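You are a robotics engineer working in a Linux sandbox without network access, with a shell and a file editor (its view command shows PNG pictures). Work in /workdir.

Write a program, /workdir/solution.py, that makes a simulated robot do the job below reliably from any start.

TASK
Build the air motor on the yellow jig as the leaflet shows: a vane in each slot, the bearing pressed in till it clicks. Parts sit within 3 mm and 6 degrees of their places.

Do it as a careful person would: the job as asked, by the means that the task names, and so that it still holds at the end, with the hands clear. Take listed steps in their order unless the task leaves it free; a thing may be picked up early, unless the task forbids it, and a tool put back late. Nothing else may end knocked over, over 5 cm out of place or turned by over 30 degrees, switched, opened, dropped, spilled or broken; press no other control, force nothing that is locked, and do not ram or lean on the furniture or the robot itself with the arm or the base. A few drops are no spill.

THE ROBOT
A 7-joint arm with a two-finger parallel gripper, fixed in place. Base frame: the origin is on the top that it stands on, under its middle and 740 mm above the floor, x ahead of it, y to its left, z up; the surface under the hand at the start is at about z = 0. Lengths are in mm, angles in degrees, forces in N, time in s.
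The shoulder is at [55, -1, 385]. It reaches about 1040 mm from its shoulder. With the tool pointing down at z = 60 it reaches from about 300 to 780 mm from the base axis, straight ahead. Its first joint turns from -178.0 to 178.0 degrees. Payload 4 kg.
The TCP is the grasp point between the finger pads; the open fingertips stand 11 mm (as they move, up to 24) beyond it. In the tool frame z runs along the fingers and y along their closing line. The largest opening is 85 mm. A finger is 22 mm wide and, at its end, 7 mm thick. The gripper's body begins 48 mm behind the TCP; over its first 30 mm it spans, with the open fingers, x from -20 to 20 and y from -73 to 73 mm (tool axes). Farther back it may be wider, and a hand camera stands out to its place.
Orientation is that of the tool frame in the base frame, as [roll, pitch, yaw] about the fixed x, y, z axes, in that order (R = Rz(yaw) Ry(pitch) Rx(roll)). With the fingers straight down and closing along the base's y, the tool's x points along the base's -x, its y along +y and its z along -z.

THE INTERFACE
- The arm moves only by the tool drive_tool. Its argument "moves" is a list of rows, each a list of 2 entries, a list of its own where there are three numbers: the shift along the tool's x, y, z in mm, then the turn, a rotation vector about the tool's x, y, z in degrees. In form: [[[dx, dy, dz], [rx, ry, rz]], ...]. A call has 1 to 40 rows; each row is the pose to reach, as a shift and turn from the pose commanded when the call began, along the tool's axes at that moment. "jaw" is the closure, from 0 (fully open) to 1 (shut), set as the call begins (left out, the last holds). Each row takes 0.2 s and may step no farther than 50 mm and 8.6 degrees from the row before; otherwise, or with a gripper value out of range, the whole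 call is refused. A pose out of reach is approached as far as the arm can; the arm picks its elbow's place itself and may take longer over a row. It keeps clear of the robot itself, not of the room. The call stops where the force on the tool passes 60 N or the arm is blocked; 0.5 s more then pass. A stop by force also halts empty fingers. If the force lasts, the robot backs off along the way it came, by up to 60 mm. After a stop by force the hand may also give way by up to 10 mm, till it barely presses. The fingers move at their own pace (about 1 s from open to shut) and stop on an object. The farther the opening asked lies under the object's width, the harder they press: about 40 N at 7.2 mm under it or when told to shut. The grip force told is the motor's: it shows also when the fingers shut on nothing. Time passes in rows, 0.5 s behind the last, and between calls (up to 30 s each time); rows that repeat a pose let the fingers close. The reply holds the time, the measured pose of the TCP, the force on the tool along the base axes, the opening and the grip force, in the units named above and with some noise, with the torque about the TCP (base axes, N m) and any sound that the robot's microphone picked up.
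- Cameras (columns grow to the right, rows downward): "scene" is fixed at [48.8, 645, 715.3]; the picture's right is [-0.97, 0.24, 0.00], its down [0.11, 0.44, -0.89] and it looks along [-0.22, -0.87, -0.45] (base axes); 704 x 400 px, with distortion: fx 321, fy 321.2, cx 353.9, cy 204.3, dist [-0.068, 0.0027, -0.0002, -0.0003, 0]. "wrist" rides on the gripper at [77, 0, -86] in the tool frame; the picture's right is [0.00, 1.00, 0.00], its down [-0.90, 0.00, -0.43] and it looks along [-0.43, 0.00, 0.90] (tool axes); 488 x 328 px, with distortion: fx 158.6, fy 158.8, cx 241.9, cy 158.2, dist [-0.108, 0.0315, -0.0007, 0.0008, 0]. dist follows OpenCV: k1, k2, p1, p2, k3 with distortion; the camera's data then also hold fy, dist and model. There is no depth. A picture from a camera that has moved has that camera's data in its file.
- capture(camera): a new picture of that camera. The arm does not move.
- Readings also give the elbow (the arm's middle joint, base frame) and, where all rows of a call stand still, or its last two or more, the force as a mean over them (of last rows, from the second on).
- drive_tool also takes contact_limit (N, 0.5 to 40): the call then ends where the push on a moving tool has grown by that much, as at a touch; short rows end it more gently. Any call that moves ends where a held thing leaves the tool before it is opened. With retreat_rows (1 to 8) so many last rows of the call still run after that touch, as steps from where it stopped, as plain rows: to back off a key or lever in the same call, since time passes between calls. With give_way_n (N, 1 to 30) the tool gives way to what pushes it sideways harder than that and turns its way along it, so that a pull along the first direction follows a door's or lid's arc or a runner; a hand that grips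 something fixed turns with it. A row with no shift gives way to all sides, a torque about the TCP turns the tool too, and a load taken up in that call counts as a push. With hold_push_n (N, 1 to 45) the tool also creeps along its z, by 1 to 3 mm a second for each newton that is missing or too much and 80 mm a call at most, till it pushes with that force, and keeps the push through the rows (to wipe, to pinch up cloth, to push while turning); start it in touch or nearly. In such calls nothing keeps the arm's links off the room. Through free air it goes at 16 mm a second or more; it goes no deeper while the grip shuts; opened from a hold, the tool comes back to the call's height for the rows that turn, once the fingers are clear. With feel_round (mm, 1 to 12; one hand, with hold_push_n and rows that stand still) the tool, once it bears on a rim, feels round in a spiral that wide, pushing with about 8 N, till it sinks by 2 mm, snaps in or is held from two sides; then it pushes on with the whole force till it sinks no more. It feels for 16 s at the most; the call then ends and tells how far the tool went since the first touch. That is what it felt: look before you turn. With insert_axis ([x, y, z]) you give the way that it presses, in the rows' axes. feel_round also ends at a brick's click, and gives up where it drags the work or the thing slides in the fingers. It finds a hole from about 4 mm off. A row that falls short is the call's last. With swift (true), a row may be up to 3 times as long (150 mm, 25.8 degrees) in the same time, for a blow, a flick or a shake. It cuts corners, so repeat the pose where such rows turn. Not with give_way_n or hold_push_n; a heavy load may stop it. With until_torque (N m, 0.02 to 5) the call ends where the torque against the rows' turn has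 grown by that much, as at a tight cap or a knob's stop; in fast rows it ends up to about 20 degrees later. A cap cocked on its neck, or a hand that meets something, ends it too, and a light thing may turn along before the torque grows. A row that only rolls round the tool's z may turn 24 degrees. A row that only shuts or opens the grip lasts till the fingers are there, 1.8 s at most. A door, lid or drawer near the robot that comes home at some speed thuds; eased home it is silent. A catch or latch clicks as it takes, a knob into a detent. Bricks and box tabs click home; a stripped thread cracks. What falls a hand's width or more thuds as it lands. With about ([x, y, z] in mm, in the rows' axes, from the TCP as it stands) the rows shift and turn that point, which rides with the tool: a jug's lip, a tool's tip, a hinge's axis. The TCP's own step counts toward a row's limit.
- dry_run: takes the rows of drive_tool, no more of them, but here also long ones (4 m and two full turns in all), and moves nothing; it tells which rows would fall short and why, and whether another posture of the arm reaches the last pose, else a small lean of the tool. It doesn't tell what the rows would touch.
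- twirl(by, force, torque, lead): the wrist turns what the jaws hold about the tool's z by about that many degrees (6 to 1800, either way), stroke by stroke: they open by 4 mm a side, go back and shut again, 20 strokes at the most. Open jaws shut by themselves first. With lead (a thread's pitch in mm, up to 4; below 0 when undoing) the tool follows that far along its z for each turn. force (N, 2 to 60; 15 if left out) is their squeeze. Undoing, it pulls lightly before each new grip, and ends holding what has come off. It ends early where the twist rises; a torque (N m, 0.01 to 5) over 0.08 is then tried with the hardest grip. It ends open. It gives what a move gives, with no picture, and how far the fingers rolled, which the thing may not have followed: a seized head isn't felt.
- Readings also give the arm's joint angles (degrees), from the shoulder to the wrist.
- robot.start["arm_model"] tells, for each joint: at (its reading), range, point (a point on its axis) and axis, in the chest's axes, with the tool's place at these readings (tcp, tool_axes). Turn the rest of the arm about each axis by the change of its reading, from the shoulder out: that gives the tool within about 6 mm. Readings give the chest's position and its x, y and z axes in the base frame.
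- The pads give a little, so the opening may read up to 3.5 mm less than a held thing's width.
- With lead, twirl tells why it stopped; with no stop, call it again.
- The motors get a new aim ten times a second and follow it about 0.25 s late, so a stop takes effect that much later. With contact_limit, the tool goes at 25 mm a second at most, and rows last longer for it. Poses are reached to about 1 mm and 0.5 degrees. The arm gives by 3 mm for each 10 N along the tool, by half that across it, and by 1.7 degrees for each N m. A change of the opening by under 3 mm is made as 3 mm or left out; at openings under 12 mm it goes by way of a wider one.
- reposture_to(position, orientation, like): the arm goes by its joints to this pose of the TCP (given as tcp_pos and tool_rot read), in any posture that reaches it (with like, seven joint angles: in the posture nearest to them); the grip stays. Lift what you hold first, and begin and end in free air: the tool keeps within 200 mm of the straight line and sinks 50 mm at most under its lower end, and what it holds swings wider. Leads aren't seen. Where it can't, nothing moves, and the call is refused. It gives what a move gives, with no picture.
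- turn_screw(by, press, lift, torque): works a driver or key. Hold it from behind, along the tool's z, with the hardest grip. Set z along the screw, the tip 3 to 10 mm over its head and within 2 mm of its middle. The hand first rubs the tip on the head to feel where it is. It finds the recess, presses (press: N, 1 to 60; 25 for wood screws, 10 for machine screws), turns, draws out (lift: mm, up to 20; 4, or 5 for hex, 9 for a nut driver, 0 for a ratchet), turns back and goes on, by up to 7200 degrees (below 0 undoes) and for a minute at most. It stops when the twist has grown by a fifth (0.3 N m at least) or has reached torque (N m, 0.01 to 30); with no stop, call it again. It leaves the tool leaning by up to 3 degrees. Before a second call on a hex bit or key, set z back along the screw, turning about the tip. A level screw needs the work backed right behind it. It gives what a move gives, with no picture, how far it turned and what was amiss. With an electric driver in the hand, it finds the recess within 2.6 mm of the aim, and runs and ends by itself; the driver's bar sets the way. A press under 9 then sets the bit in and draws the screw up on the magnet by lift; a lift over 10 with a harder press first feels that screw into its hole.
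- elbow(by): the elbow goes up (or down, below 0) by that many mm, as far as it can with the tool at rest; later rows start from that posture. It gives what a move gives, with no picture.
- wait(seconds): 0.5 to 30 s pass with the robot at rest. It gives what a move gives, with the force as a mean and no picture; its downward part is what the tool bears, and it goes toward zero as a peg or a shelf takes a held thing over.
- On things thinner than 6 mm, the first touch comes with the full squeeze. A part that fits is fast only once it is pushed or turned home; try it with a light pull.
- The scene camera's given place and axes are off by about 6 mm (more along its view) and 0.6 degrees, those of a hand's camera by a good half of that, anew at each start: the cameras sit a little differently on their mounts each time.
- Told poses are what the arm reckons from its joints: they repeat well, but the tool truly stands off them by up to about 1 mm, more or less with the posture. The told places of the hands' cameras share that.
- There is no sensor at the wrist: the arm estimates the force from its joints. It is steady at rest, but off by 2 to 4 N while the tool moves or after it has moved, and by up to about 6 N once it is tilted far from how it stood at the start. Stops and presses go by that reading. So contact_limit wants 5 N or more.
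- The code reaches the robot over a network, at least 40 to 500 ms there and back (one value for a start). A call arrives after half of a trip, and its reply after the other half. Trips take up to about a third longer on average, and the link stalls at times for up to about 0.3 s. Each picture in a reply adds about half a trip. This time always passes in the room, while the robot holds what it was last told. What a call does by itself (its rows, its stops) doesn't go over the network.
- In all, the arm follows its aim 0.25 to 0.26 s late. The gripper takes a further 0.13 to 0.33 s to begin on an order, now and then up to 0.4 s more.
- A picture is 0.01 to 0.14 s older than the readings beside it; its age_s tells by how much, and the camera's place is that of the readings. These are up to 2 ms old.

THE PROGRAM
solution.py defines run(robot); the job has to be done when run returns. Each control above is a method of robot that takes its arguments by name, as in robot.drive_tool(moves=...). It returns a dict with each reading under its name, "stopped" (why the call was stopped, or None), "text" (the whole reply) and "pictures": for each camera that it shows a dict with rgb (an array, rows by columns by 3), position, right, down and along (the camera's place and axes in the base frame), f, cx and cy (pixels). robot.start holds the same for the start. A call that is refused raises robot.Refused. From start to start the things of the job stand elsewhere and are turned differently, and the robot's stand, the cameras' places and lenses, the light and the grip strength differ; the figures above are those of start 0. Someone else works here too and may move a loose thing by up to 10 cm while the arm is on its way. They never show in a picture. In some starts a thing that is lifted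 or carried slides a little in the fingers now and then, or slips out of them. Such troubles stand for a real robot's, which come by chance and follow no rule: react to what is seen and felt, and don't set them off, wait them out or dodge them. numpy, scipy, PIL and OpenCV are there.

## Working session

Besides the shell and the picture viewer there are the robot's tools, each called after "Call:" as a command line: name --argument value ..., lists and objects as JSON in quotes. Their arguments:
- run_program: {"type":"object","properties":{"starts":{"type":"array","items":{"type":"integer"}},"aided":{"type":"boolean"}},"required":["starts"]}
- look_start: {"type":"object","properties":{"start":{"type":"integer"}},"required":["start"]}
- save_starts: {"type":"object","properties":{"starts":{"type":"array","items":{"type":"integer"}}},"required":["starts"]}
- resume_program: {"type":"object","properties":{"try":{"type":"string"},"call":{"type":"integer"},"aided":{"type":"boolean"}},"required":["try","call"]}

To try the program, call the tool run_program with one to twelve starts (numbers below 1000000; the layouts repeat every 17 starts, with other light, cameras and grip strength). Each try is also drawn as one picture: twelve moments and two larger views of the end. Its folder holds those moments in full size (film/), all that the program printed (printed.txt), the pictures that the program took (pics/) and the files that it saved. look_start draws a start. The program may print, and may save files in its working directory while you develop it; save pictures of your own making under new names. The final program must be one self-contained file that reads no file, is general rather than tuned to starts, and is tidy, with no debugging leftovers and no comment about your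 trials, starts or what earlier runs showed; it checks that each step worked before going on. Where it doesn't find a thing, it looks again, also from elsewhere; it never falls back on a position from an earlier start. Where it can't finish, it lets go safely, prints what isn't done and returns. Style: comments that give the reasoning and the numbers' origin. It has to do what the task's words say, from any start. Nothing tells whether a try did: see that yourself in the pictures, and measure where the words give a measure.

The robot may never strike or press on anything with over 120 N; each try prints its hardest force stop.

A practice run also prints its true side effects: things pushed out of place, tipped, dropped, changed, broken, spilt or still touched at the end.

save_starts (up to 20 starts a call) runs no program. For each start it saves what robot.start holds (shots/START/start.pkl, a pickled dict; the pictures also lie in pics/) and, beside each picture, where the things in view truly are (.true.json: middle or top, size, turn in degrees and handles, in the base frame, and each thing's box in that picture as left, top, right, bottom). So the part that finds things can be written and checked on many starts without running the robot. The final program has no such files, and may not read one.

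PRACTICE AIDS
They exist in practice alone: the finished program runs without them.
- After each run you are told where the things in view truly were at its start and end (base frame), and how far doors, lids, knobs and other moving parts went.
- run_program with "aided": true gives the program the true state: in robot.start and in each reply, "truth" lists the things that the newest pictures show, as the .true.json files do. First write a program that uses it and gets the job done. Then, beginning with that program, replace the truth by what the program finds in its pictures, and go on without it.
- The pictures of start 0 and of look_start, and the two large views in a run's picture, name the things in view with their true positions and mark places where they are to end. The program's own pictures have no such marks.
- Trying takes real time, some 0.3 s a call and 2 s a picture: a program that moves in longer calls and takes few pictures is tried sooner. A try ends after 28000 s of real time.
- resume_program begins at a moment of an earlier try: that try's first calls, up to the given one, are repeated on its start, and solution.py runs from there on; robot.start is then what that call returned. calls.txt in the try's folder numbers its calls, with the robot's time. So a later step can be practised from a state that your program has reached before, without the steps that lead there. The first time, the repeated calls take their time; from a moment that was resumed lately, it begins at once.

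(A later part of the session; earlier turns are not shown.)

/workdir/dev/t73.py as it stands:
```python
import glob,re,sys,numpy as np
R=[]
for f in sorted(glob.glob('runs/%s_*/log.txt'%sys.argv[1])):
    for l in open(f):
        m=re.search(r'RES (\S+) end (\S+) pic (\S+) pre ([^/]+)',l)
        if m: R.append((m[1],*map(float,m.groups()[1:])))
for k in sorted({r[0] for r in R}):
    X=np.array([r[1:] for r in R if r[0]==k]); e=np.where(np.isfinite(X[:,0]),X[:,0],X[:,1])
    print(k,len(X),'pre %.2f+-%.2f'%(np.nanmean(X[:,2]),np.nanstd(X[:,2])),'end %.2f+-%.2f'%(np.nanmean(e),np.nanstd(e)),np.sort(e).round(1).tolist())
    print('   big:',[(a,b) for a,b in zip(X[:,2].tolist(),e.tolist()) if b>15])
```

Call:
run_program --starts '[106,107,108,110,111,112,113,114,115,87,82,88]' --aided true

```text
start 106: the program ran to its end; ended at 523 s after 210 calls; force stops 0; side effects: none; picture: runs/063_start106/film.png
truly, at the start (base frame, mm): slotted rotor middle [403.0, -97.0, 38.0], turned 35.0 degrees; motor cylinder middle [353.0, -239.0, 19.0], turned -158.0 degrees; fibre vane middle [497.0, -273.0, 25.0], turned 22.0 degrees; fibre vane middle [510.0, -307.0, 25.0], turned 22.0 degrees; fibre vane middle [524.0, -340.0, 25.0], turned 22.0 degrees; fibre vane middle [537.0, -374.0, 25.0], turned 22.0 degrees; fibre vane middle [550.0, -407.0, 25.0], turned 22.0 degrees; fibre vane middle [564.0, -441.0, 25.0], turned 22.0 degrees; end plate middle [476.0, 65.0, 8.0], turned -46.0 degrees; rotor bearing middle [502.0, -458.0, 4.0], turned -45.0 degrees; rotor block middle [389.0, 36.0, 15.0], turned -45.0 degrees; leaflet middle [703.0, 102.0, 133.0], turned -44.0 degrees
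truly, at the end (base frame, mm): slotted rotor middle [488.0, -148.0, 58.0], turned -164.0 degrees; motor cylinder middle [488.0, -148.0, 61.0], turned -46.0 degrees; fibre vane middle [475.0, -152.0, 61.0], turned -163.0 degrees; fibre vane middle [477.0, -137.0, 61.0], turned 138.0 degrees; fibre vane middle [500.0, -159.0, 61.0], turned 140.0 degrees; fibre vane middle [503.0, -144.0, 61.0], turned 14.0 degrees; fibre vane middle [492.0, -134.0, 61.0], turned -105.0 degrees; end plate middle [476.0, 65.0, 8.0], turned -46.0 degrees; rotor bearing middle [502.0, -458.0, 4.0], turned -45.0 degrees; rotor block middle [389.0, 36.0, 15.0], turned -45.0 degrees; vane rack middle [530.0, -357.0, 10.0], turned -68.0 degrees; leaflet middle [703.0, 102.0, 133.0], turned -44.0 degrees

start 107: the program ran to its end; ended at 503 s after 238 calls; force stops 0; side effects: none; picture: runs/063_start107/film.png
truly, at the start (base frame, mm): slotted rotor middle [326.0, -293.0, 38.0], turned 115.0 degrees; motor cylinder middle [469.0, -137.0, 19.0], turned 68.0 degrees; fibre vane middle [523.0, -403.0, 25.0], turned 70.0 degrees; fibre vane middle [557.0, -415.0, 25.0], turned 70.0 degrees; fibre vane middle [590.0, -428.0, 25.0], turned 70.0 degrees; fibre vane middle [624.0, -440.0, 25.0], turned 70.0 degrees; fibre vane middle [658.0, -453.0, 25.0], turned 70.0 degrees; fibre vane middle [692.0, -465.0, 25.0], turned 70.0 degrees; end plate middle [360.0, -382.0, 8.0], turned 68.0 degrees; rotor bearing middle [638.0, -315.0, 4.0], turned 116.0 degrees
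truly, at the end (base frame, mm): slotted rotor middle [453.0, -254.0, 58.0], turned -44.0 degrees; motor cylinder middle [453.0, -255.0, 61.0], turned -46.0 degrees; fibre vane middle [442.0, -243.0, 61.0], turned -42.0 degrees; fibre vane middle [439.0, -258.0, 61.0], turned -163.0 degrees; fibre vane middle [449.0, -268.0, 61.0], turned 77.0 degrees; fibre vane middle [464.0, -266.0, 61.0], turned -43.0 degrees; fibre vane middle [466.0, -250.0, 61.0], turned -164.0 degrees; fibre vane middle [623.0, -440.0, 25.0], turned 70.0 degrees; end plate middle [360.0, -382.0, 8.0], turned 68.0 degrees; rotor bearing middle [638.0, -315.0, 4.0], turned 116.0 degrees; rotor block middle [354.0, -71.0, 15.0], turned -45.0 degrees; vane rack middle [606.0, -434.0, 10.0], turned -20.0 degrees; leaflet middle [730.0, -142.0, 133.0], turned -49.0 degrees

start 108: the program ran to its end; ended at 479 s after 209 calls; force stops 0; side effects: none; picture: runs/063_start108/film.png
truly, at the start (base frame, mm): slotted rotor middle [538.0, -81.0, 38.0], turned -15.0 degrees; motor cylinder middle [522.0, 16.0, 19.0], turned -157.0 degrees; fibre vane middle [449.0, -213.0, 25.0], turned 59.0 degrees; fibre vane middle [480.0, -232.0, 25.0], turned 59.0 degrees; fibre vane middle [541.0, -269.0, 25.0], turned 59.0 degrees; fibre vane middle [572.0, -288.0, 25.0], turned 59.0 degrees; end plate middle [344.0, -130.0, 8.0], turned 80.0 degrees; rotor bearing middle [561.0, -157.0, 4.0], turned -95.0 degrees; vane rack middle [526.0, -260.0, 10.0], turned -31.0 degrees
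truly, at the end (base frame, mm): slotted rotor middle [417.0, -78.0, 58.0], turned 135.0 degrees; motor cylinder middle [418.0, -78.0, 61.0], turned -46.0 degrees; fibre vane middle [404.0, -81.0, 61.0], turned -163.0 degrees; fibre vane middle [406.0, -67.0, 61.0], turned 139.0 degrees; fibre vane middle [428.0, -89.0, 61.0], turned -42.0 degrees; fibre vane middle [430.0, -74.0, 61.0], turned 16.0 degrees; fibre vane middle [421.0, -63.0, 61.0], turned 76.0 degrees; end plate middle [344.0, -130.0, 8.0], turned 80.0 degrees; rotor bearing middle [561.0, -157.0, 4.0], turned -95.0 degrees; rotor block middle [318.0, 106.0, 15.0], turned -45.0 degrees; vane rack middle [526.0, -260.0, 10.0], turned -31.0 degrees; leaflet middle [578.0, 202.0, 133.0], turned -39.0 degrees

start 110: the program ran to its end; ended at 482 s after 207 calls; force stops 0; side effects: none; picture: runs/063_start110/film.png
truly, at the start (base frame, mm): slotted rotor middle [260.0, -130.0, 38.0], turned 61.0 degrees; motor cylinder middle [144.0, -153.0, 19.0], turned 80.0 degrees; fibre vane middle [449.0, -288.0, 25.0], turned 45.0 degrees; fibre vane middle [475.0, -313.0, 25.0], turned 45.0 degrees; fibre vane middle [500.0, -339.0, 25.0], turned 45.0 degrees; fibre vane middle [526.0, -364.0, 25.0], turned 45.0 degrees; fibre vane middle [551.0, -390.0, 25.0], turned 45.0 degrees; fibre vane middle [577.0, -415.0, 25.0], turned 45.0 degrees; end plate middle [437.0, -84.0, 8.0], turned -155.0 degrees; rotor bearing middle [302.0, -264.0, 4.0], turned 64.0 degrees; leaflet middle [526.0, 88.0, 133.0], turned -40.0 degrees; rotor block middle [283.0, 0.0, 15.0], turned -45.0 degrees
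truly, at the end (base frame, mm): slotted rotor middle [382.0, -184.0, 58.0], turned -106.0 degrees; motor cylinder middle [382.0, -184.0, 61.0], turned -44.0 degrees; fibre vane middle [371.0, -172.0, 61.0], turned 137.0 degrees; fibre vane middle [369.0, -187.0, 61.0], turned 16.0 degrees; fibre vane middle [393.0, -195.0, 61.0], turned 137.0 degrees; fibre vane middle [378.0, -197.0, 61.0], turned -104.0 degrees; fibre vane middle [577.0, -415.0, 25.0], turned 45.0 degrees; end plate middle [437.0, -84.0, 8.0], turned -155.0 degrees; rotor bearing middle [302.0, -264.0, 4.0], turned 64.0 degrees; rotor block middle [283.0, 0.0, 15.0], turned -45.0 degrees; vane rack middle [513.0, -351.0, 10.0], turned -45.0 degrees; leaflet middle [526.0, 88.0, 133.0], turned -40.0 degrees

start 111: the program crashed; ended at 555 s after 156 calls; force stops 0; side effects: none; picture: runs/063_start111/film.png
truly, at the start (base frame, mm): slotted rotor middle [591.0, -278.0, 18.0], turned -124.0 degrees; motor cylinder middle [362.0, -192.0, 19.0], turned 38.0 degrees; fibre vane middle [508.0, -423.0, 25.0], turned 78.0 degrees; fibre vane middle [543.0, -430.0, 25.0], turned 78.0 degrees; fibre vane middle [578.0, -437.0, 25.0], turned 78.0 degrees; fibre vane middle [613.0, -445.0, 25.0], turned 78.0 degrees; fibre vane middle [649.0, -452.0, 25.0], turned 78.0 degrees; fibre vane middle [684.0, -460.0, 25.0], turned 78.0 degrees; end plate middle [504.0, -117.0, 8.0], turned 16.0 degrees; rotor bearing middle [695.0, -311.0, 4.0], turned 74.0 degrees; leaflet middle [742.0, -25.0, 133.0], turned -40.0 degrees; rotor block middle [389.0, -35.0, 15.0], turned -45.0 degrees
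truly, at the end (base frame, mm): slotted rotor middle [326.0, -342.0, 18.0], turned 130.0 degrees; motor cylinder middle [362.0, -192.0, 19.0], turned 38.0 degrees; fibre vane middle [508.0, -423.0, 25.0], turned 78.0 degrees; fibre vane middle [543.0, -430.0, 25.0], turned 78.0 degrees; fibre vane middle [578.0, -437.0, 25.0], turned 78.0 degrees; fibre vane middle [613.0, -445.0, 25.0], turned 78.0 degrees; fibre vane middle [649.0, -452.0, 25.0], turned 78.0 degrees; fibre vane middle [684.0, -460.0, 25.0], turned 78.0 degrees; end plate middle [504.0, -117.0, 8.0], turned 16.0 degrees; rotor bearing middle [695.0, -311.0, 4.0], turned 74.0 degrees; rotor block middle [389.0, -35.0, 15.0], turned -45.0 degrees; vane rack middle [596.0, -441.0, 10.0], turned -12.0 degrees; leaflet middle [742.0, -25.0, 133.0], turned -40.0 degrees
Traceback (most recent call last):
  File "solution.py", line 2105, in run
    F.fit_part(ROTOR); F.fit_part(CYLINDER)
    ~~~~~~~~~~^^^^^^^
  File "solution.py", line 1827, in fit_part
    pose = bench.locate(kind)
  File "solution.py", line 1422, in locate
    raise Stuck("can't find the " + getattr(kind, "name", kind))
<run_path>.Stuck: can't find the rotor

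start 112: the program ran to its end; ended at 605 s after 245 calls; force stops 0; side effects: none; picture: runs/063_start112/film.png
truly, at the start (base frame, mm): slotted rotor middle [335.0, -148.0, 38.0], turned 55.0 degrees; motor cylinder middle [436.0, -39.0, 19.0], turned -163.0 degrees; fibre vane middle [350.0, -279.0, 25.0], turned 73.0 degrees; fibre vane middle [488.0, -321.0, 25.0], turned 73.0 degrees; fibre vane middle [522.0, -331.0, 25.0], turned 73.0 degrees; end plate middle [563.0, -155.0, 8.0], turned 38.0 degrees; rotor bearing middle [668.0, -355.0, 4.0], turned -27.0 degrees; vane rack middle [436.0, -305.0, 10.0], turned -17.0 degrees
truly, at the end (base frame, mm): slotted rotor middle [417.0, -148.0, 58.0], turned -164.0 degrees; motor cylinder middle [417.0, -148.0, 61.0], turned -45.0 degrees; fibre vane middle [404.0, -152.0, 61.0], turned -164.0 degrees; fibre vane middle [406.0, -137.0, 61.0], turned -44.0 degrees; fibre vane middle [428.0, -159.0, 61.0], turned -43.0 degrees; fibre vane middle [420.0, -136.0, 61.0], turned 74.0 degrees; fibre vane middle [429.0, -145.0, 61.0], turned -165.0 degrees; end plate middle [563.0, -155.0, 8.0], turned 38.0 degrees; rotor bearing middle [668.0, -355.0, 4.0], turned -27.0 degrees; vane rack middle [436.0, -305.0, 10.0], turned -17.0 degrees; rotor block middle [318.0, 35.0, 15.0], turned -45.0 degrees; leaflet middle [705.0, 39.0, 133.0], turned -43.0 degrees

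start 113: the program ran to its end; ended at 463 s after 210 calls; force stops 0; side effects: none; picture: runs/063_start113/film.png
truly, at the start (base frame, mm): slotted rotor middle [451.0, 175.0, 38.0], turned 68.0 degrees; motor cylinder middle [291.0, -107.0, 19.0], turned -58.0 degrees; fibre vane middle [590.0, -10.0, 25.0], turned 90.0 degrees; fibre vane middle [626.0, -10.0, 25.0], turned 90.0 degrees; fibre vane middle [662.0, -10.0, 25.0], turned 90.0 degrees; fibre vane middle [698.0, -10.0, 25.0], turned 90.0 degrees; fibre vane middle [734.0, -10.0, 25.0], turned 90.0 degrees; end plate middle [792.0, 176.0, 8.0], turned -160.0 degrees; rotor bearing middle [668.0, -120.0, 4.0], turned 109.0 degrees; leaflet middle [501.0, 369.0, 133.0], turned 4.0 degrees; rotor block middle [250.0, 100.0, 15.0], turned 0.0 degrees; vane rack middle [680.0, -10.0, 10.0], turned 0.0 degrees
truly, at the end (base frame, mm): slotted rotor middle [450.0, 40.0, 58.0], turned -120.0 degrees; motor cylinder middle [450.0, 40.0, 61.0], turned 0.0 degrees; fibre vane middle [435.0, 40.0, 61.0], turned 2.0 degrees; fibre vane middle [465.0, 40.0, 61.0], turned 3.0 degrees; fibre vane middle [443.0, 52.0, 61.0], turned 120.0 degrees; fibre vane middle [457.0, 52.0, 61.0], turned -121.0 degrees; end plate middle [792.0, 176.0, 8.0], turned -160.0 degrees; rotor bearing middle [668.0, -120.0, 4.0], turned 109.0 degrees; rotor block middle [250.0, 100.0, 15.0], turned 0.0 degrees; vane rack middle [679.0, -10.0, 10.0], turned 0.0 degrees; leaflet middle [501.0, 369.0, 133.0], turned 4.0 degrees

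start 114: the program ran to its end; ended at 634 s after 276 calls; force stops 0; side effects: none; picture: runs/063_start114/film.png
truly, at the start (base frame, mm): slotted rotor middle [597.0, -254.0, 38.0], turned 72.0 degrees; motor cylinder middle [273.0, -223.0, 19.0], turned -160.0 degrees; fibre vane middle [511.0, -388.0, 25.0], turned 55.0 degrees; fibre vane middle [541.0, -408.0, 25.0], turned 55.0 degrees; fibre vane middle [570.0, -429.0, 25.0], turned 55.0 degrees; fibre vane middle [600.0, -449.0, 25.0], turned 55.0 degrees; fibre vane middle [630.0, -470.0, 25.0], turned 55.0 degrees; fibre vane middle [659.0, -490.0, 25.0], turned 55.0 degrees; end plate middle [484.0, -317.0, 8.0], turned -133.0 degrees; rotor bearing middle [413.0, -400.0, 4.0], turned -133.0 degrees; rotor block middle [318.0, -35.0, 15.0], turned -45.0 degrees; vane rack middle [585.0, -439.0, 10.0], turned -35.0 degrees
truly, at the end (base frame, mm): slotted rotor middle [418.0, -219.0, 58.0], turned -105.0 degrees; motor cylinder middle [418.0, -219.0, 61.0], turned -46.0 degrees; fibre vane middle [404.0, -222.0, 61.0], turned -164.0 degrees; fibre vane middle [407.0, -208.0, 61.0], turned -43.0 degrees; fibre vane middle [429.0, -230.0, 61.0], turned -42.0 degrees; fibre vane middle [414.0, -232.0, 61.0], turned 76.0 degrees; fibre vane middle [600.0, -449.0, 25.0], turned 55.0 degrees; end plate middle [484.0, -317.0, 8.0], turned -133.0 degrees; rotor bearing middle [413.0, -400.0, 4.0], turned -133.0 degrees; rotor block middle [318.0, -35.0, 15.0], turned -45.0 degrees; leaflet middle [629.0, -4.0, 133.0], turned -48.0 degrees; vane rack middle [585.0, -439.0, 10.0], turned -35.0 degrees

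start 115: the program ran to its end; ended at 573 s after 213 calls; force stops 0; side effects: none; picture: runs/063_start115/film.png
truly, at the start (base frame, mm): slotted rotor middle [294.0, 76.0, 38.0], turned -33.0 degrees; motor cylinder middle [303.0, -163.0, 19.0], turned -140.0 degrees; end plate middle [512.0, -488.0, 8.0], turned -67.0 degrees; rotor bearing middle [778.0, -220.0, 4.0], turned 103.0 degrees; vane rack middle [572.0, -277.0, 10.0], turned -21.0 degrees
truly, at the end (base frame, mm): slotted rotor middle [488.0, -148.0, 58.0], turned 72.0 degrees; motor cylinder middle [488.0, -148.0, 61.0], turned -43.0 degrees; fibre vane middle [477.0, -136.0, 61.0], turned -45.0 degrees; fibre vane middle [474.0, -151.0, 61.0], turned -167.0 degrees; fibre vane middle [484.0, -161.0, 61.0], turned 73.0 degrees; fibre vane middle [498.0, -160.0, 61.0], turned -47.0 degrees; fibre vane middle [502.0, -145.0, 61.0], turned -168.0 degrees; end plate middle [512.0, -488.0, 8.0], turned -67.0 degrees; rotor bearing middle [778.0, -220.0, 4.0], turned 103.0 degrees; vane rack middle [571.0, -276.0, 10.0], turned -21.0 degrees; rotor block middle [389.0, 35.0, 15.0], turned -45.0 degrees; leaflet middle [681.0, 70.0, 133.0], turned -31.0 degrees

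start 87: the program ran to its end; ended at 451 s after 203 calls; force stops 0; side effects: none; picture: runs/063_start87/film.png
truly, at the start (base frame, mm): slotted rotor middle [335.0, -153.0, 46.0], turned 58.0 degrees; motor cylinder middle [251.0, -202.0, 19.0], turned 54.0 degrees; fibre vane middle [519.0, -232.0, 25.0], turned 46.0 degrees; fibre vane middle [545.0, -257.0, 25.0], turned 46.0 degrees; fibre vane middle [571.0, -282.0, 25.0], turned 46.0 degrees; fibre vane middle [597.0, -307.0, 25.0], turned 46.0 degrees; fibre vane middle [623.0, -332.0, 25.0], turned 46.0 degrees; fibre vane middle [649.0, -357.0, 25.0], turned 46.0 degrees; end plate middle [366.0, -316.0, 8.0], turned 174.0 degrees; rotor bearing middle [533.0, -64.0, 4.0], turned -140.0 degrees; leaflet middle [538.0, 120.0, 133.0], turned -43.0 degrees; vane rack middle [584.0, -295.0, 10.0], turned -44.0 degrees; rotor block middle [283.0, 0.0, 15.0], turned -45.0 degrees
truly, at the end (base frame, mm): slotted rotor middle [382.0, -184.0, 58.0], turned -105.0 degrees; motor cylinder middle [382.0, -184.0, 61.0], turned -44.0 degrees; fibre vane middle [371.0, -173.0, 61.0], turned 139.0 degrees; fibre vane middle [368.0, -187.0, 61.0], turned 18.0 degrees; fibre vane middle [393.0, -195.0, 61.0], turned 138.0 degrees; fibre vane middle [386.0, -170.0, 61.0], turned -105.0 degrees; fibre vane middle [395.0, -180.0, 61.0], turned 15.0 degrees; end plate middle [366.0, -316.0, 8.0], turned 174.0 degrees; rotor bearing middle [533.0, -64.0, 4.0], turned -140.0 degrees; rotor block middle [283.0, 0.0, 15.0], turned -45.0 degrees; vane rack middle [584.0, -294.0, 10.0], turned -44.0 degrees; leaflet middle [538.0, 120.0, 133.0], turned -43.0 degrees

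start 82: the program ran to its end; ended at 519 s after 222 calls; force stops 0; side effects: none; picture: runs/063_start82/film.png
truly, at the start (base frame, mm): slotted rotor middle [571.0, -203.0, 38.0], turned -47.0 degrees; motor cylinder middle [478.0, -27.0, 19.0], turned 165.0 degrees; fibre vane middle [413.0, -406.0, 25.0], turned 19.0 degrees; fibre vane middle [425.0, -440.0, 25.0], turned 19.0 degrees; fibre vane middle [437.0, -474.0, 25.0], turned 19.0 degrees; end plate middle [725.0, -509.0, 8.0], turned 166.0 degrees; rotor bearing middle [679.0, -372.0, 4.0], turned 90.0 degrees; vane rack middle [407.0, -389.0, 10.0], turned -71.0 degrees; rotor block middle [354.0, 0.0, 15.0], turned -45.0 degrees
truly, at the end (base frame, mm): slotted rotor middle [453.0, -183.0, 58.0], turned 132.0 degrees; motor cylinder middle [453.0, -184.0, 61.0], turned -46.0 degrees; fibre vane middle [443.0, -172.0, 61.0], turned 135.0 degrees; fibre vane middle [439.0, -186.0, 61.0], turned 13.0 degrees; fibre vane middle [448.0, -197.0, 61.0], turned -106.0 degrees; fibre vane middle [463.0, -195.0, 61.0], turned 135.0 degrees; end plate middle [725.0, -509.0, 8.0], turned 166.0 degrees; rotor bearing middle [679.0, -372.0, 4.0], turned 90.0 degrees; rotor block middle [354.0, 0.0, 15.0], turned -45.0 degrees; vane rack middle [407.0, -389.0, 10.0], turned -71.0 degrees; leaflet middle [649.0, 75.0, 133.0], turned -39.0 degrees

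start 88: the program ran to its end; ended at 909 s after 343 calls; force stops 0; side effects: none; picture: runs/063_start88/film.png
truly, at the start (base frame, mm): slotted rotor middle [104.0, -249.0, 38.0], turned 101.0 degrees; motor cylinder middle [16.0, -390.0, 19.0], turned 179.0 degrees; fibre vane middle [216.0, -632.0, 25.0], turned -9.0 degrees; fibre vane middle [210.0, -667.0, 25.0], turned -9.0 degrees; fibre vane middle [204.0, -703.0, 25.0], turned -9.0 degrees; fibre vane middle [199.0, -738.0, 25.0], turned -9.0 degrees; end plate middle [288.0, -408.0, 8.0], turned -165.0 degrees; rotor bearing middle [102.0, -344.0, 4.0], turned 78.0 degrees; leaflet middle [484.0, -461.0, 133.0], turned -91.0 degrees; rotor block middle [200.0, -250.0, 15.0], turned -90.0 degrees
truly, at the end (base frame, mm): slotted rotor middle [140.0, -450.0, 58.0], turned -89.0 degrees; motor cylinder middle [140.0, -450.0, 61.0], turned -89.0 degrees; fibre vane middle [128.0, -443.0, 61.0], turned -27.0 degrees; fibre vane middle [140.0, -434.0, 61.0], turned 95.0 degrees; fibre vane middle [140.0, -466.0, 61.0], turned 94.0 degrees; fibre vane middle [128.0, -457.0, 61.0], turned 33.0 degrees; fibre vane middle [154.0, -458.0, 61.0], turned 151.0 degrees; fibre vane middle [205.0, -702.0, 25.0], turned -10.0 degrees; end plate middle [288.0, -408.0, 8.0], turned -165.0 degrees; rotor bearing middle [102.0, -344.0, 4.0], turned 78.0 degrees; rotor block middle [200.0, -250.0, 15.0], turned -90.0 degrees; vane rack middle [202.0, -720.0, 10.0], turned -99.0 degrees; leaflet middle [484.0, -461.0, 133.0], turned -91.0 degrees
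```

```bash
cd /workdir && r=$(ls runs | tail -1 | cut -c1-3); echo $r; python3 dev/t73.py $r; grep -h '] TR' runs/${r}_*/log.txt | cut -c1-100; grep -h '] tap (' runs/${r}_*/log.txt | grep -vc '(0.0, 0.0)'
```

```text
063
R 29 pre 13.47+-0.56 end 13.39+-0.68 [12.1, 12.4, 12.4, 12.6, 12.6, 12.6, 12.7, 12.9, 13.0, 13.1, 13.1, 13.2, 13.3, 13.3, 13.3, 13.5, 13.5, 13.5, 13.7, 13.8, 13.8, 13.9, 13.9, 14.0, 14.0, 14.1, 14.5, 14.5, 14.9]
   big: []
S 33 pre 14.31+-0.58 end 14.49+-1.01 [12.3, 13.5, 13.5, 13.6, 13.8, 13.9, 13.9, 13.9, 13.9, 14.0, 14.0, 14.0, 14.0, 14.2, 14.3, 14.3, 14.3, 14.4, 14.5, 14.5, 14.5, 14.5, 14.5, 14.6, 14.7, 14.8, 15.0, 15.0, 15.4, 15.7, 15.7, 17.1, 17.9]
   big: [(14.4, 15.7), (15.7, 15.4), (13.8, 17.9), (14.9, 17.1), (15.7, 15.7)]
[59] TR stopped in row 5: the held thing left the tool; the commanded pose is now the measured one
0
```

```bash
cd /workdir; grep -v '  rest' runs/063_start111/log.txt | cut -c1-210 | sed -n '3,60p'; sed -n '/^def measure_tumbled/,/^def measure_standing_vane/p' src/60_bench.py
```

```text
[18] measure rotor [ 591.8 -278.5   17.6] 55.5 share 0.68 tilt 90 roll 18 | true-est [-0.8  0.5  0.4] yaw 0 tilt 90 [0.16, 0.0, 0.0, 0.0, 0.0, 0.68, 0.67]
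[18] route rotor w 35.4 52 to [ 380.1 -344.1   17.6] [(-7, 0), (40, 0)]
[18] take: left -0.5 err [-0.6  0.1 -0.5] F [-0.1, -0.4, 0.1]
[18]   shut 35.6
[20] measure rotor [ 417.6 -347.4   17.7] 85.3 share 0.79 tilt 90 roll 44 | true-est [0.4 1.4 0.3] yaw 1 tilt 90 [0.0, 0.0, 0.0, 0.0, 0.0, 0.79, 0.72]
[20] route rotor w 35.4 52 to [ 488.4 -219.7   20. ] [(38, -45), (57, 45)]
[20] take: left -0.5 err [-0.5  0.1 -0.5] F [-2.5, 0.4, 0.2]
[20]   shut 0.0
[20] PRINT trying again: the fingers didn't shut on the rotor
[22] measure rotor [ 481.8 -287.1   39.8] 50.1 share 0.43 tilt 90 roll 49 | true-est [-155.8  -54.9  -21.8] yaw 20 tilt 90 [0.43, 0.31]
[26] measure rotor [ 479.3 -276.2   31.3] 44.6 share 0.34 tilt 90 roll 51 | true-est [-153.3  -65.8  -13.3] yaw 25 tilt 90 [0.34, 0.27]
[34] survey {'rotor': [0.6, 0.59], 'cylinder': [0.86, 0.47], 'end plate': [0.87, 0.39], 'bearing': [0.73, 0.31], 'vane': [0.28, 0.28], 'rack': [0.62, 0.31], 'block': [0.82, 0.45]}
[36] measure rotor [ 351.  -333.5   38. ] 1.7 share 0.00  | true-est [-25.   -8.5 -20. ] yaw 8 tilt 90 [0.0, 0.0, 0.0, 0.0, 0.0, 0.0, 0.0]
[38] measure rotor [490.5 -47.8  38. ] 88.9 share 0.00  | true-est [-164.5 -294.2  -20. ] yaw -19 tilt 90 [0.0, 0.0, 0.0, 0.0, 0.0, 0.0, 0.0]
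[40] measure rotor [ 459.5 -221.3   25.7] -179.0 share 0.38 tilt 90 roll 71 | true-est [-133.5 -120.7   -7.7] yaw 9 tilt 90 [0.25, 0.0, 0.0, 0.29, 0.25, 0.38, 0.37]
[42] measure rotor [ 473.3 -161.1   17.6] -48.1 share 0.48 tilt 90 roll 85 | true-est [-147.3 -180.9    0.4] yaw -2 tilt 90 [0.3, 0.29, 0.25, 0.32, 0.0, 0.48, 0.34]
[46] measure rotor [ 494.9 -215.6   47.2] -60.4 share 0.00 tilt 90 roll 40 | true-est [-168.9 -126.4  -29.2] yaw 10 tilt 90 [0.0, 0.0]
[48] measure rotor [ 365.1 -194.7   25.7] 172.0 share 0.31 tilt 90 roll 65 | true-est [ -39.1 -147.3   -7.7] yaw 18 tilt 90 [0.0, 0.0, 0.0, 0.0, 0.0, 0.31, 0.27]
[57] survey {'rotor': [0.71, 0.7], 'cylinder': [0.85, 0.59], 'end plate': [0.86, 0.4], 'bearing': [0.62, 0.43], 'vane': [0.25, 0.23], 'rack': [0.65, 0.25], 'block': [0.7, 0.42]}
[59] measure rotor [ 329.7 -338.    17.7] -50.0 share 0.00 tilt 90 roll 25 | true-est [-3.7 -4.   0.3] yaw -0 tilt 90 [0.0, 0.0]
[61] measure rotor [ 354.6 -333.    38. ] -0.9 share 0.00  | true-est [-28.6  -9.  -20. ] yaw 11 tilt 90 [0.0, 0.0, 0.0, 0.0, 0.0, 0.0, 0.0]
[63] measure rotor [ 461.5 -194.3   29.8] -40.7 share 0.40 tilt 90 roll 55 | true-est [-135.5 -147.7  -11.8] yaw -9 tilt 90 [0.4, 0.33]
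[65] measure rotor [ 359.7 -193.    21.5] 163.0 share 0.37 tilt 90 roll 59 | true-est [ -33.7 -149.    -3.5] yaw 27 tilt 90 [0.37, 0.27]
[67] measure rotor [ 500.8 -207.2   25.6] -77.2 share 0.38 tilt 90 roll 6 | true-est [-174.8 -134.8   -7.6] yaw 27 tilt 90 [0.32, 0.28, 0.28, 0.3, 0.22, 0.38, 0.31]
def measure_tumbled(views, kind, look, ground):
    """A part that has about this look may rest on something or lean on it. Gives a level fit
    and a leaning one, which has to be clearly better to count, being so much freer."""
    edges, pivot = look.edges, np.vstack([edge.points for edge in look.edges])[:, 2].mean() * UP
    level, _ = scan(views, edges, over_ground(kind, look.poses, ground, range(0, 25, 6)), 18.0, 2.25, span=1.5)
    poses = [level.swung([x, y, 0], pivot).shifted(rise * UP) for rise in (-4, 0, 4)
             for x in range(-40, 41, 8) for y in range(-40, 41, 8) if np.hypot(x, y) < 42]
    pose, _ = scan(views, edges, poses, 6.0, 1.5, span=1.5)
    pose, share = fit_free(views, edges, best_turn(views, kind, edges, pose, 3.0), pivot[2])
    axis = pose.R[:, 2]
    lean = wrap(np.degrees(np.arccos(axis[2].clip(-1.0, 1.0))), 90.0)
    level = settled(kind, pose.swung(-lean * towards(bearing_of(axis) + 90.0), pivot))
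    level, level_share = fit_level(views, kind, edges, best_turn(views, kind, edges, level, 3.0))
    return [(level, level_share + look.credit), (pose, share + look.credit - 0.1)]


def shaft_shine(views, pose):
    """How bright it is where this pose puts the rotor's shaft. The shaft's bare steel shows
    at 170 to 280; the dark pinion at 80 upright, and at up to 140 lying down."""
    points = [[x, y, z] for x in (-2, 2) for y in (-2, 2) for z in np.linspace(ROTOR_FACE + 5, ROTOR_LEN, 6)]
    return np.percentile(np.nan_to_num([view.values("r", pose(points)) for view in views]), 80)


def right_way_round(views, fits):
    """A rotor's edges fit nearly as well end for end, so its bright shaft has to decide.
    If the best fit has it lying the wrong way round, it is measured anew from its other end."""
    def is_reversed(pose):
        return is_lying(pose) and shaft_shine(views, pose @ ROTOR_REVERSED) > shaft_shine(views, pose)

    best, _ = max(fits, key=lambda found: found[1])
    if is_reversed(best):
        shaft = (best @ ROTOR_REVERSED)(SHAFT_MIDDLE * UP)
        fits = measure_tumbled(views, ROTOR, ROTOR.looks[1], np.r_[shaft[:2], ROTOR.hull(best)[:, 2].min()])
    return [(pose, share if shaft_shine(views, pose) > 140.0 and not is_reversed(pose) else 0.0)
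            for pose, share in fits]


def measure_round(views, kind, ground):
    """Goes on to the less likely looks only while the part isn't plain to see. The order also
    matters because an upright plate has all the edges of an overturned one."""
    fits = measure_upright(views, kind, ground)
    for look in kind.looks:
        if max(share for _, share in fits) < 0.75:
            fits += measure_tumbled(views, kind, look, ground)
    return right_way_round(views, fits) if kind is ROTOR else fits


def measure_fallen_vane(views, edges, near, things):
    """It may lie on top of one of the things, or lean on it with one end. Gives a fit for it
    lying flat and one for it on edge."""
    half, ground = VANE_LEN / 2, MOTOR_FACE if near[2] > JIG_RIM_TOP else 0.0
    poses = [lying(np.array([near[0], near[1], ground + z]), half, a, 90.0)
             for z in range(2, 35, 4) for a in range(0, 180, 9)]
    pose, _ = scan(views, edges, poses, 15.0, 2.5, span=2.0)
    middle, direction, fits = VANE.middle(pose), bearing_of(pose.R[:, 2]), []
    for roll in (90.0, 0.0):
        poses = [lying(middle + z * UP, half, direction + a, roll, pitch)
                 for z in (-6, -3, 0, 3) for a in (-4, 0, 4) for pitch in range(-50, 51, 10)]
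        pose, _ = scan(views, edges, poses, 3.0, 1.5, span=1.5)
        pose, _ = fit_free(views, edges, pose, half, (3, 3, 3), (5, 5, 0.1))
        upward = pose.R[:, 2] * np.sign(pose.R[2, 2])
        pitch = np.degrees(np.arcsin(upward[2]))
        # With nothing near to hold it up it lies on the bench, though shadow may hide its lower part.
        alone = gap(pose(np.linspace(ORIGIN, VANE_LEN * UP, 9)) * (1, 1, 0), things) > 8.0
        pose = lying(VANE.middle(pose), half, bearing_of(upward), roll, 0.0 if alone or pitch < 7.0 else pitch)
        pose = pose.shifted(-VANE.hull(pose)[:, 2].min() * UP) if alone else settled(VANE, pose)
        fits.append(fit_standing(views, edges, pose, spin=5.0))
    return fits
```

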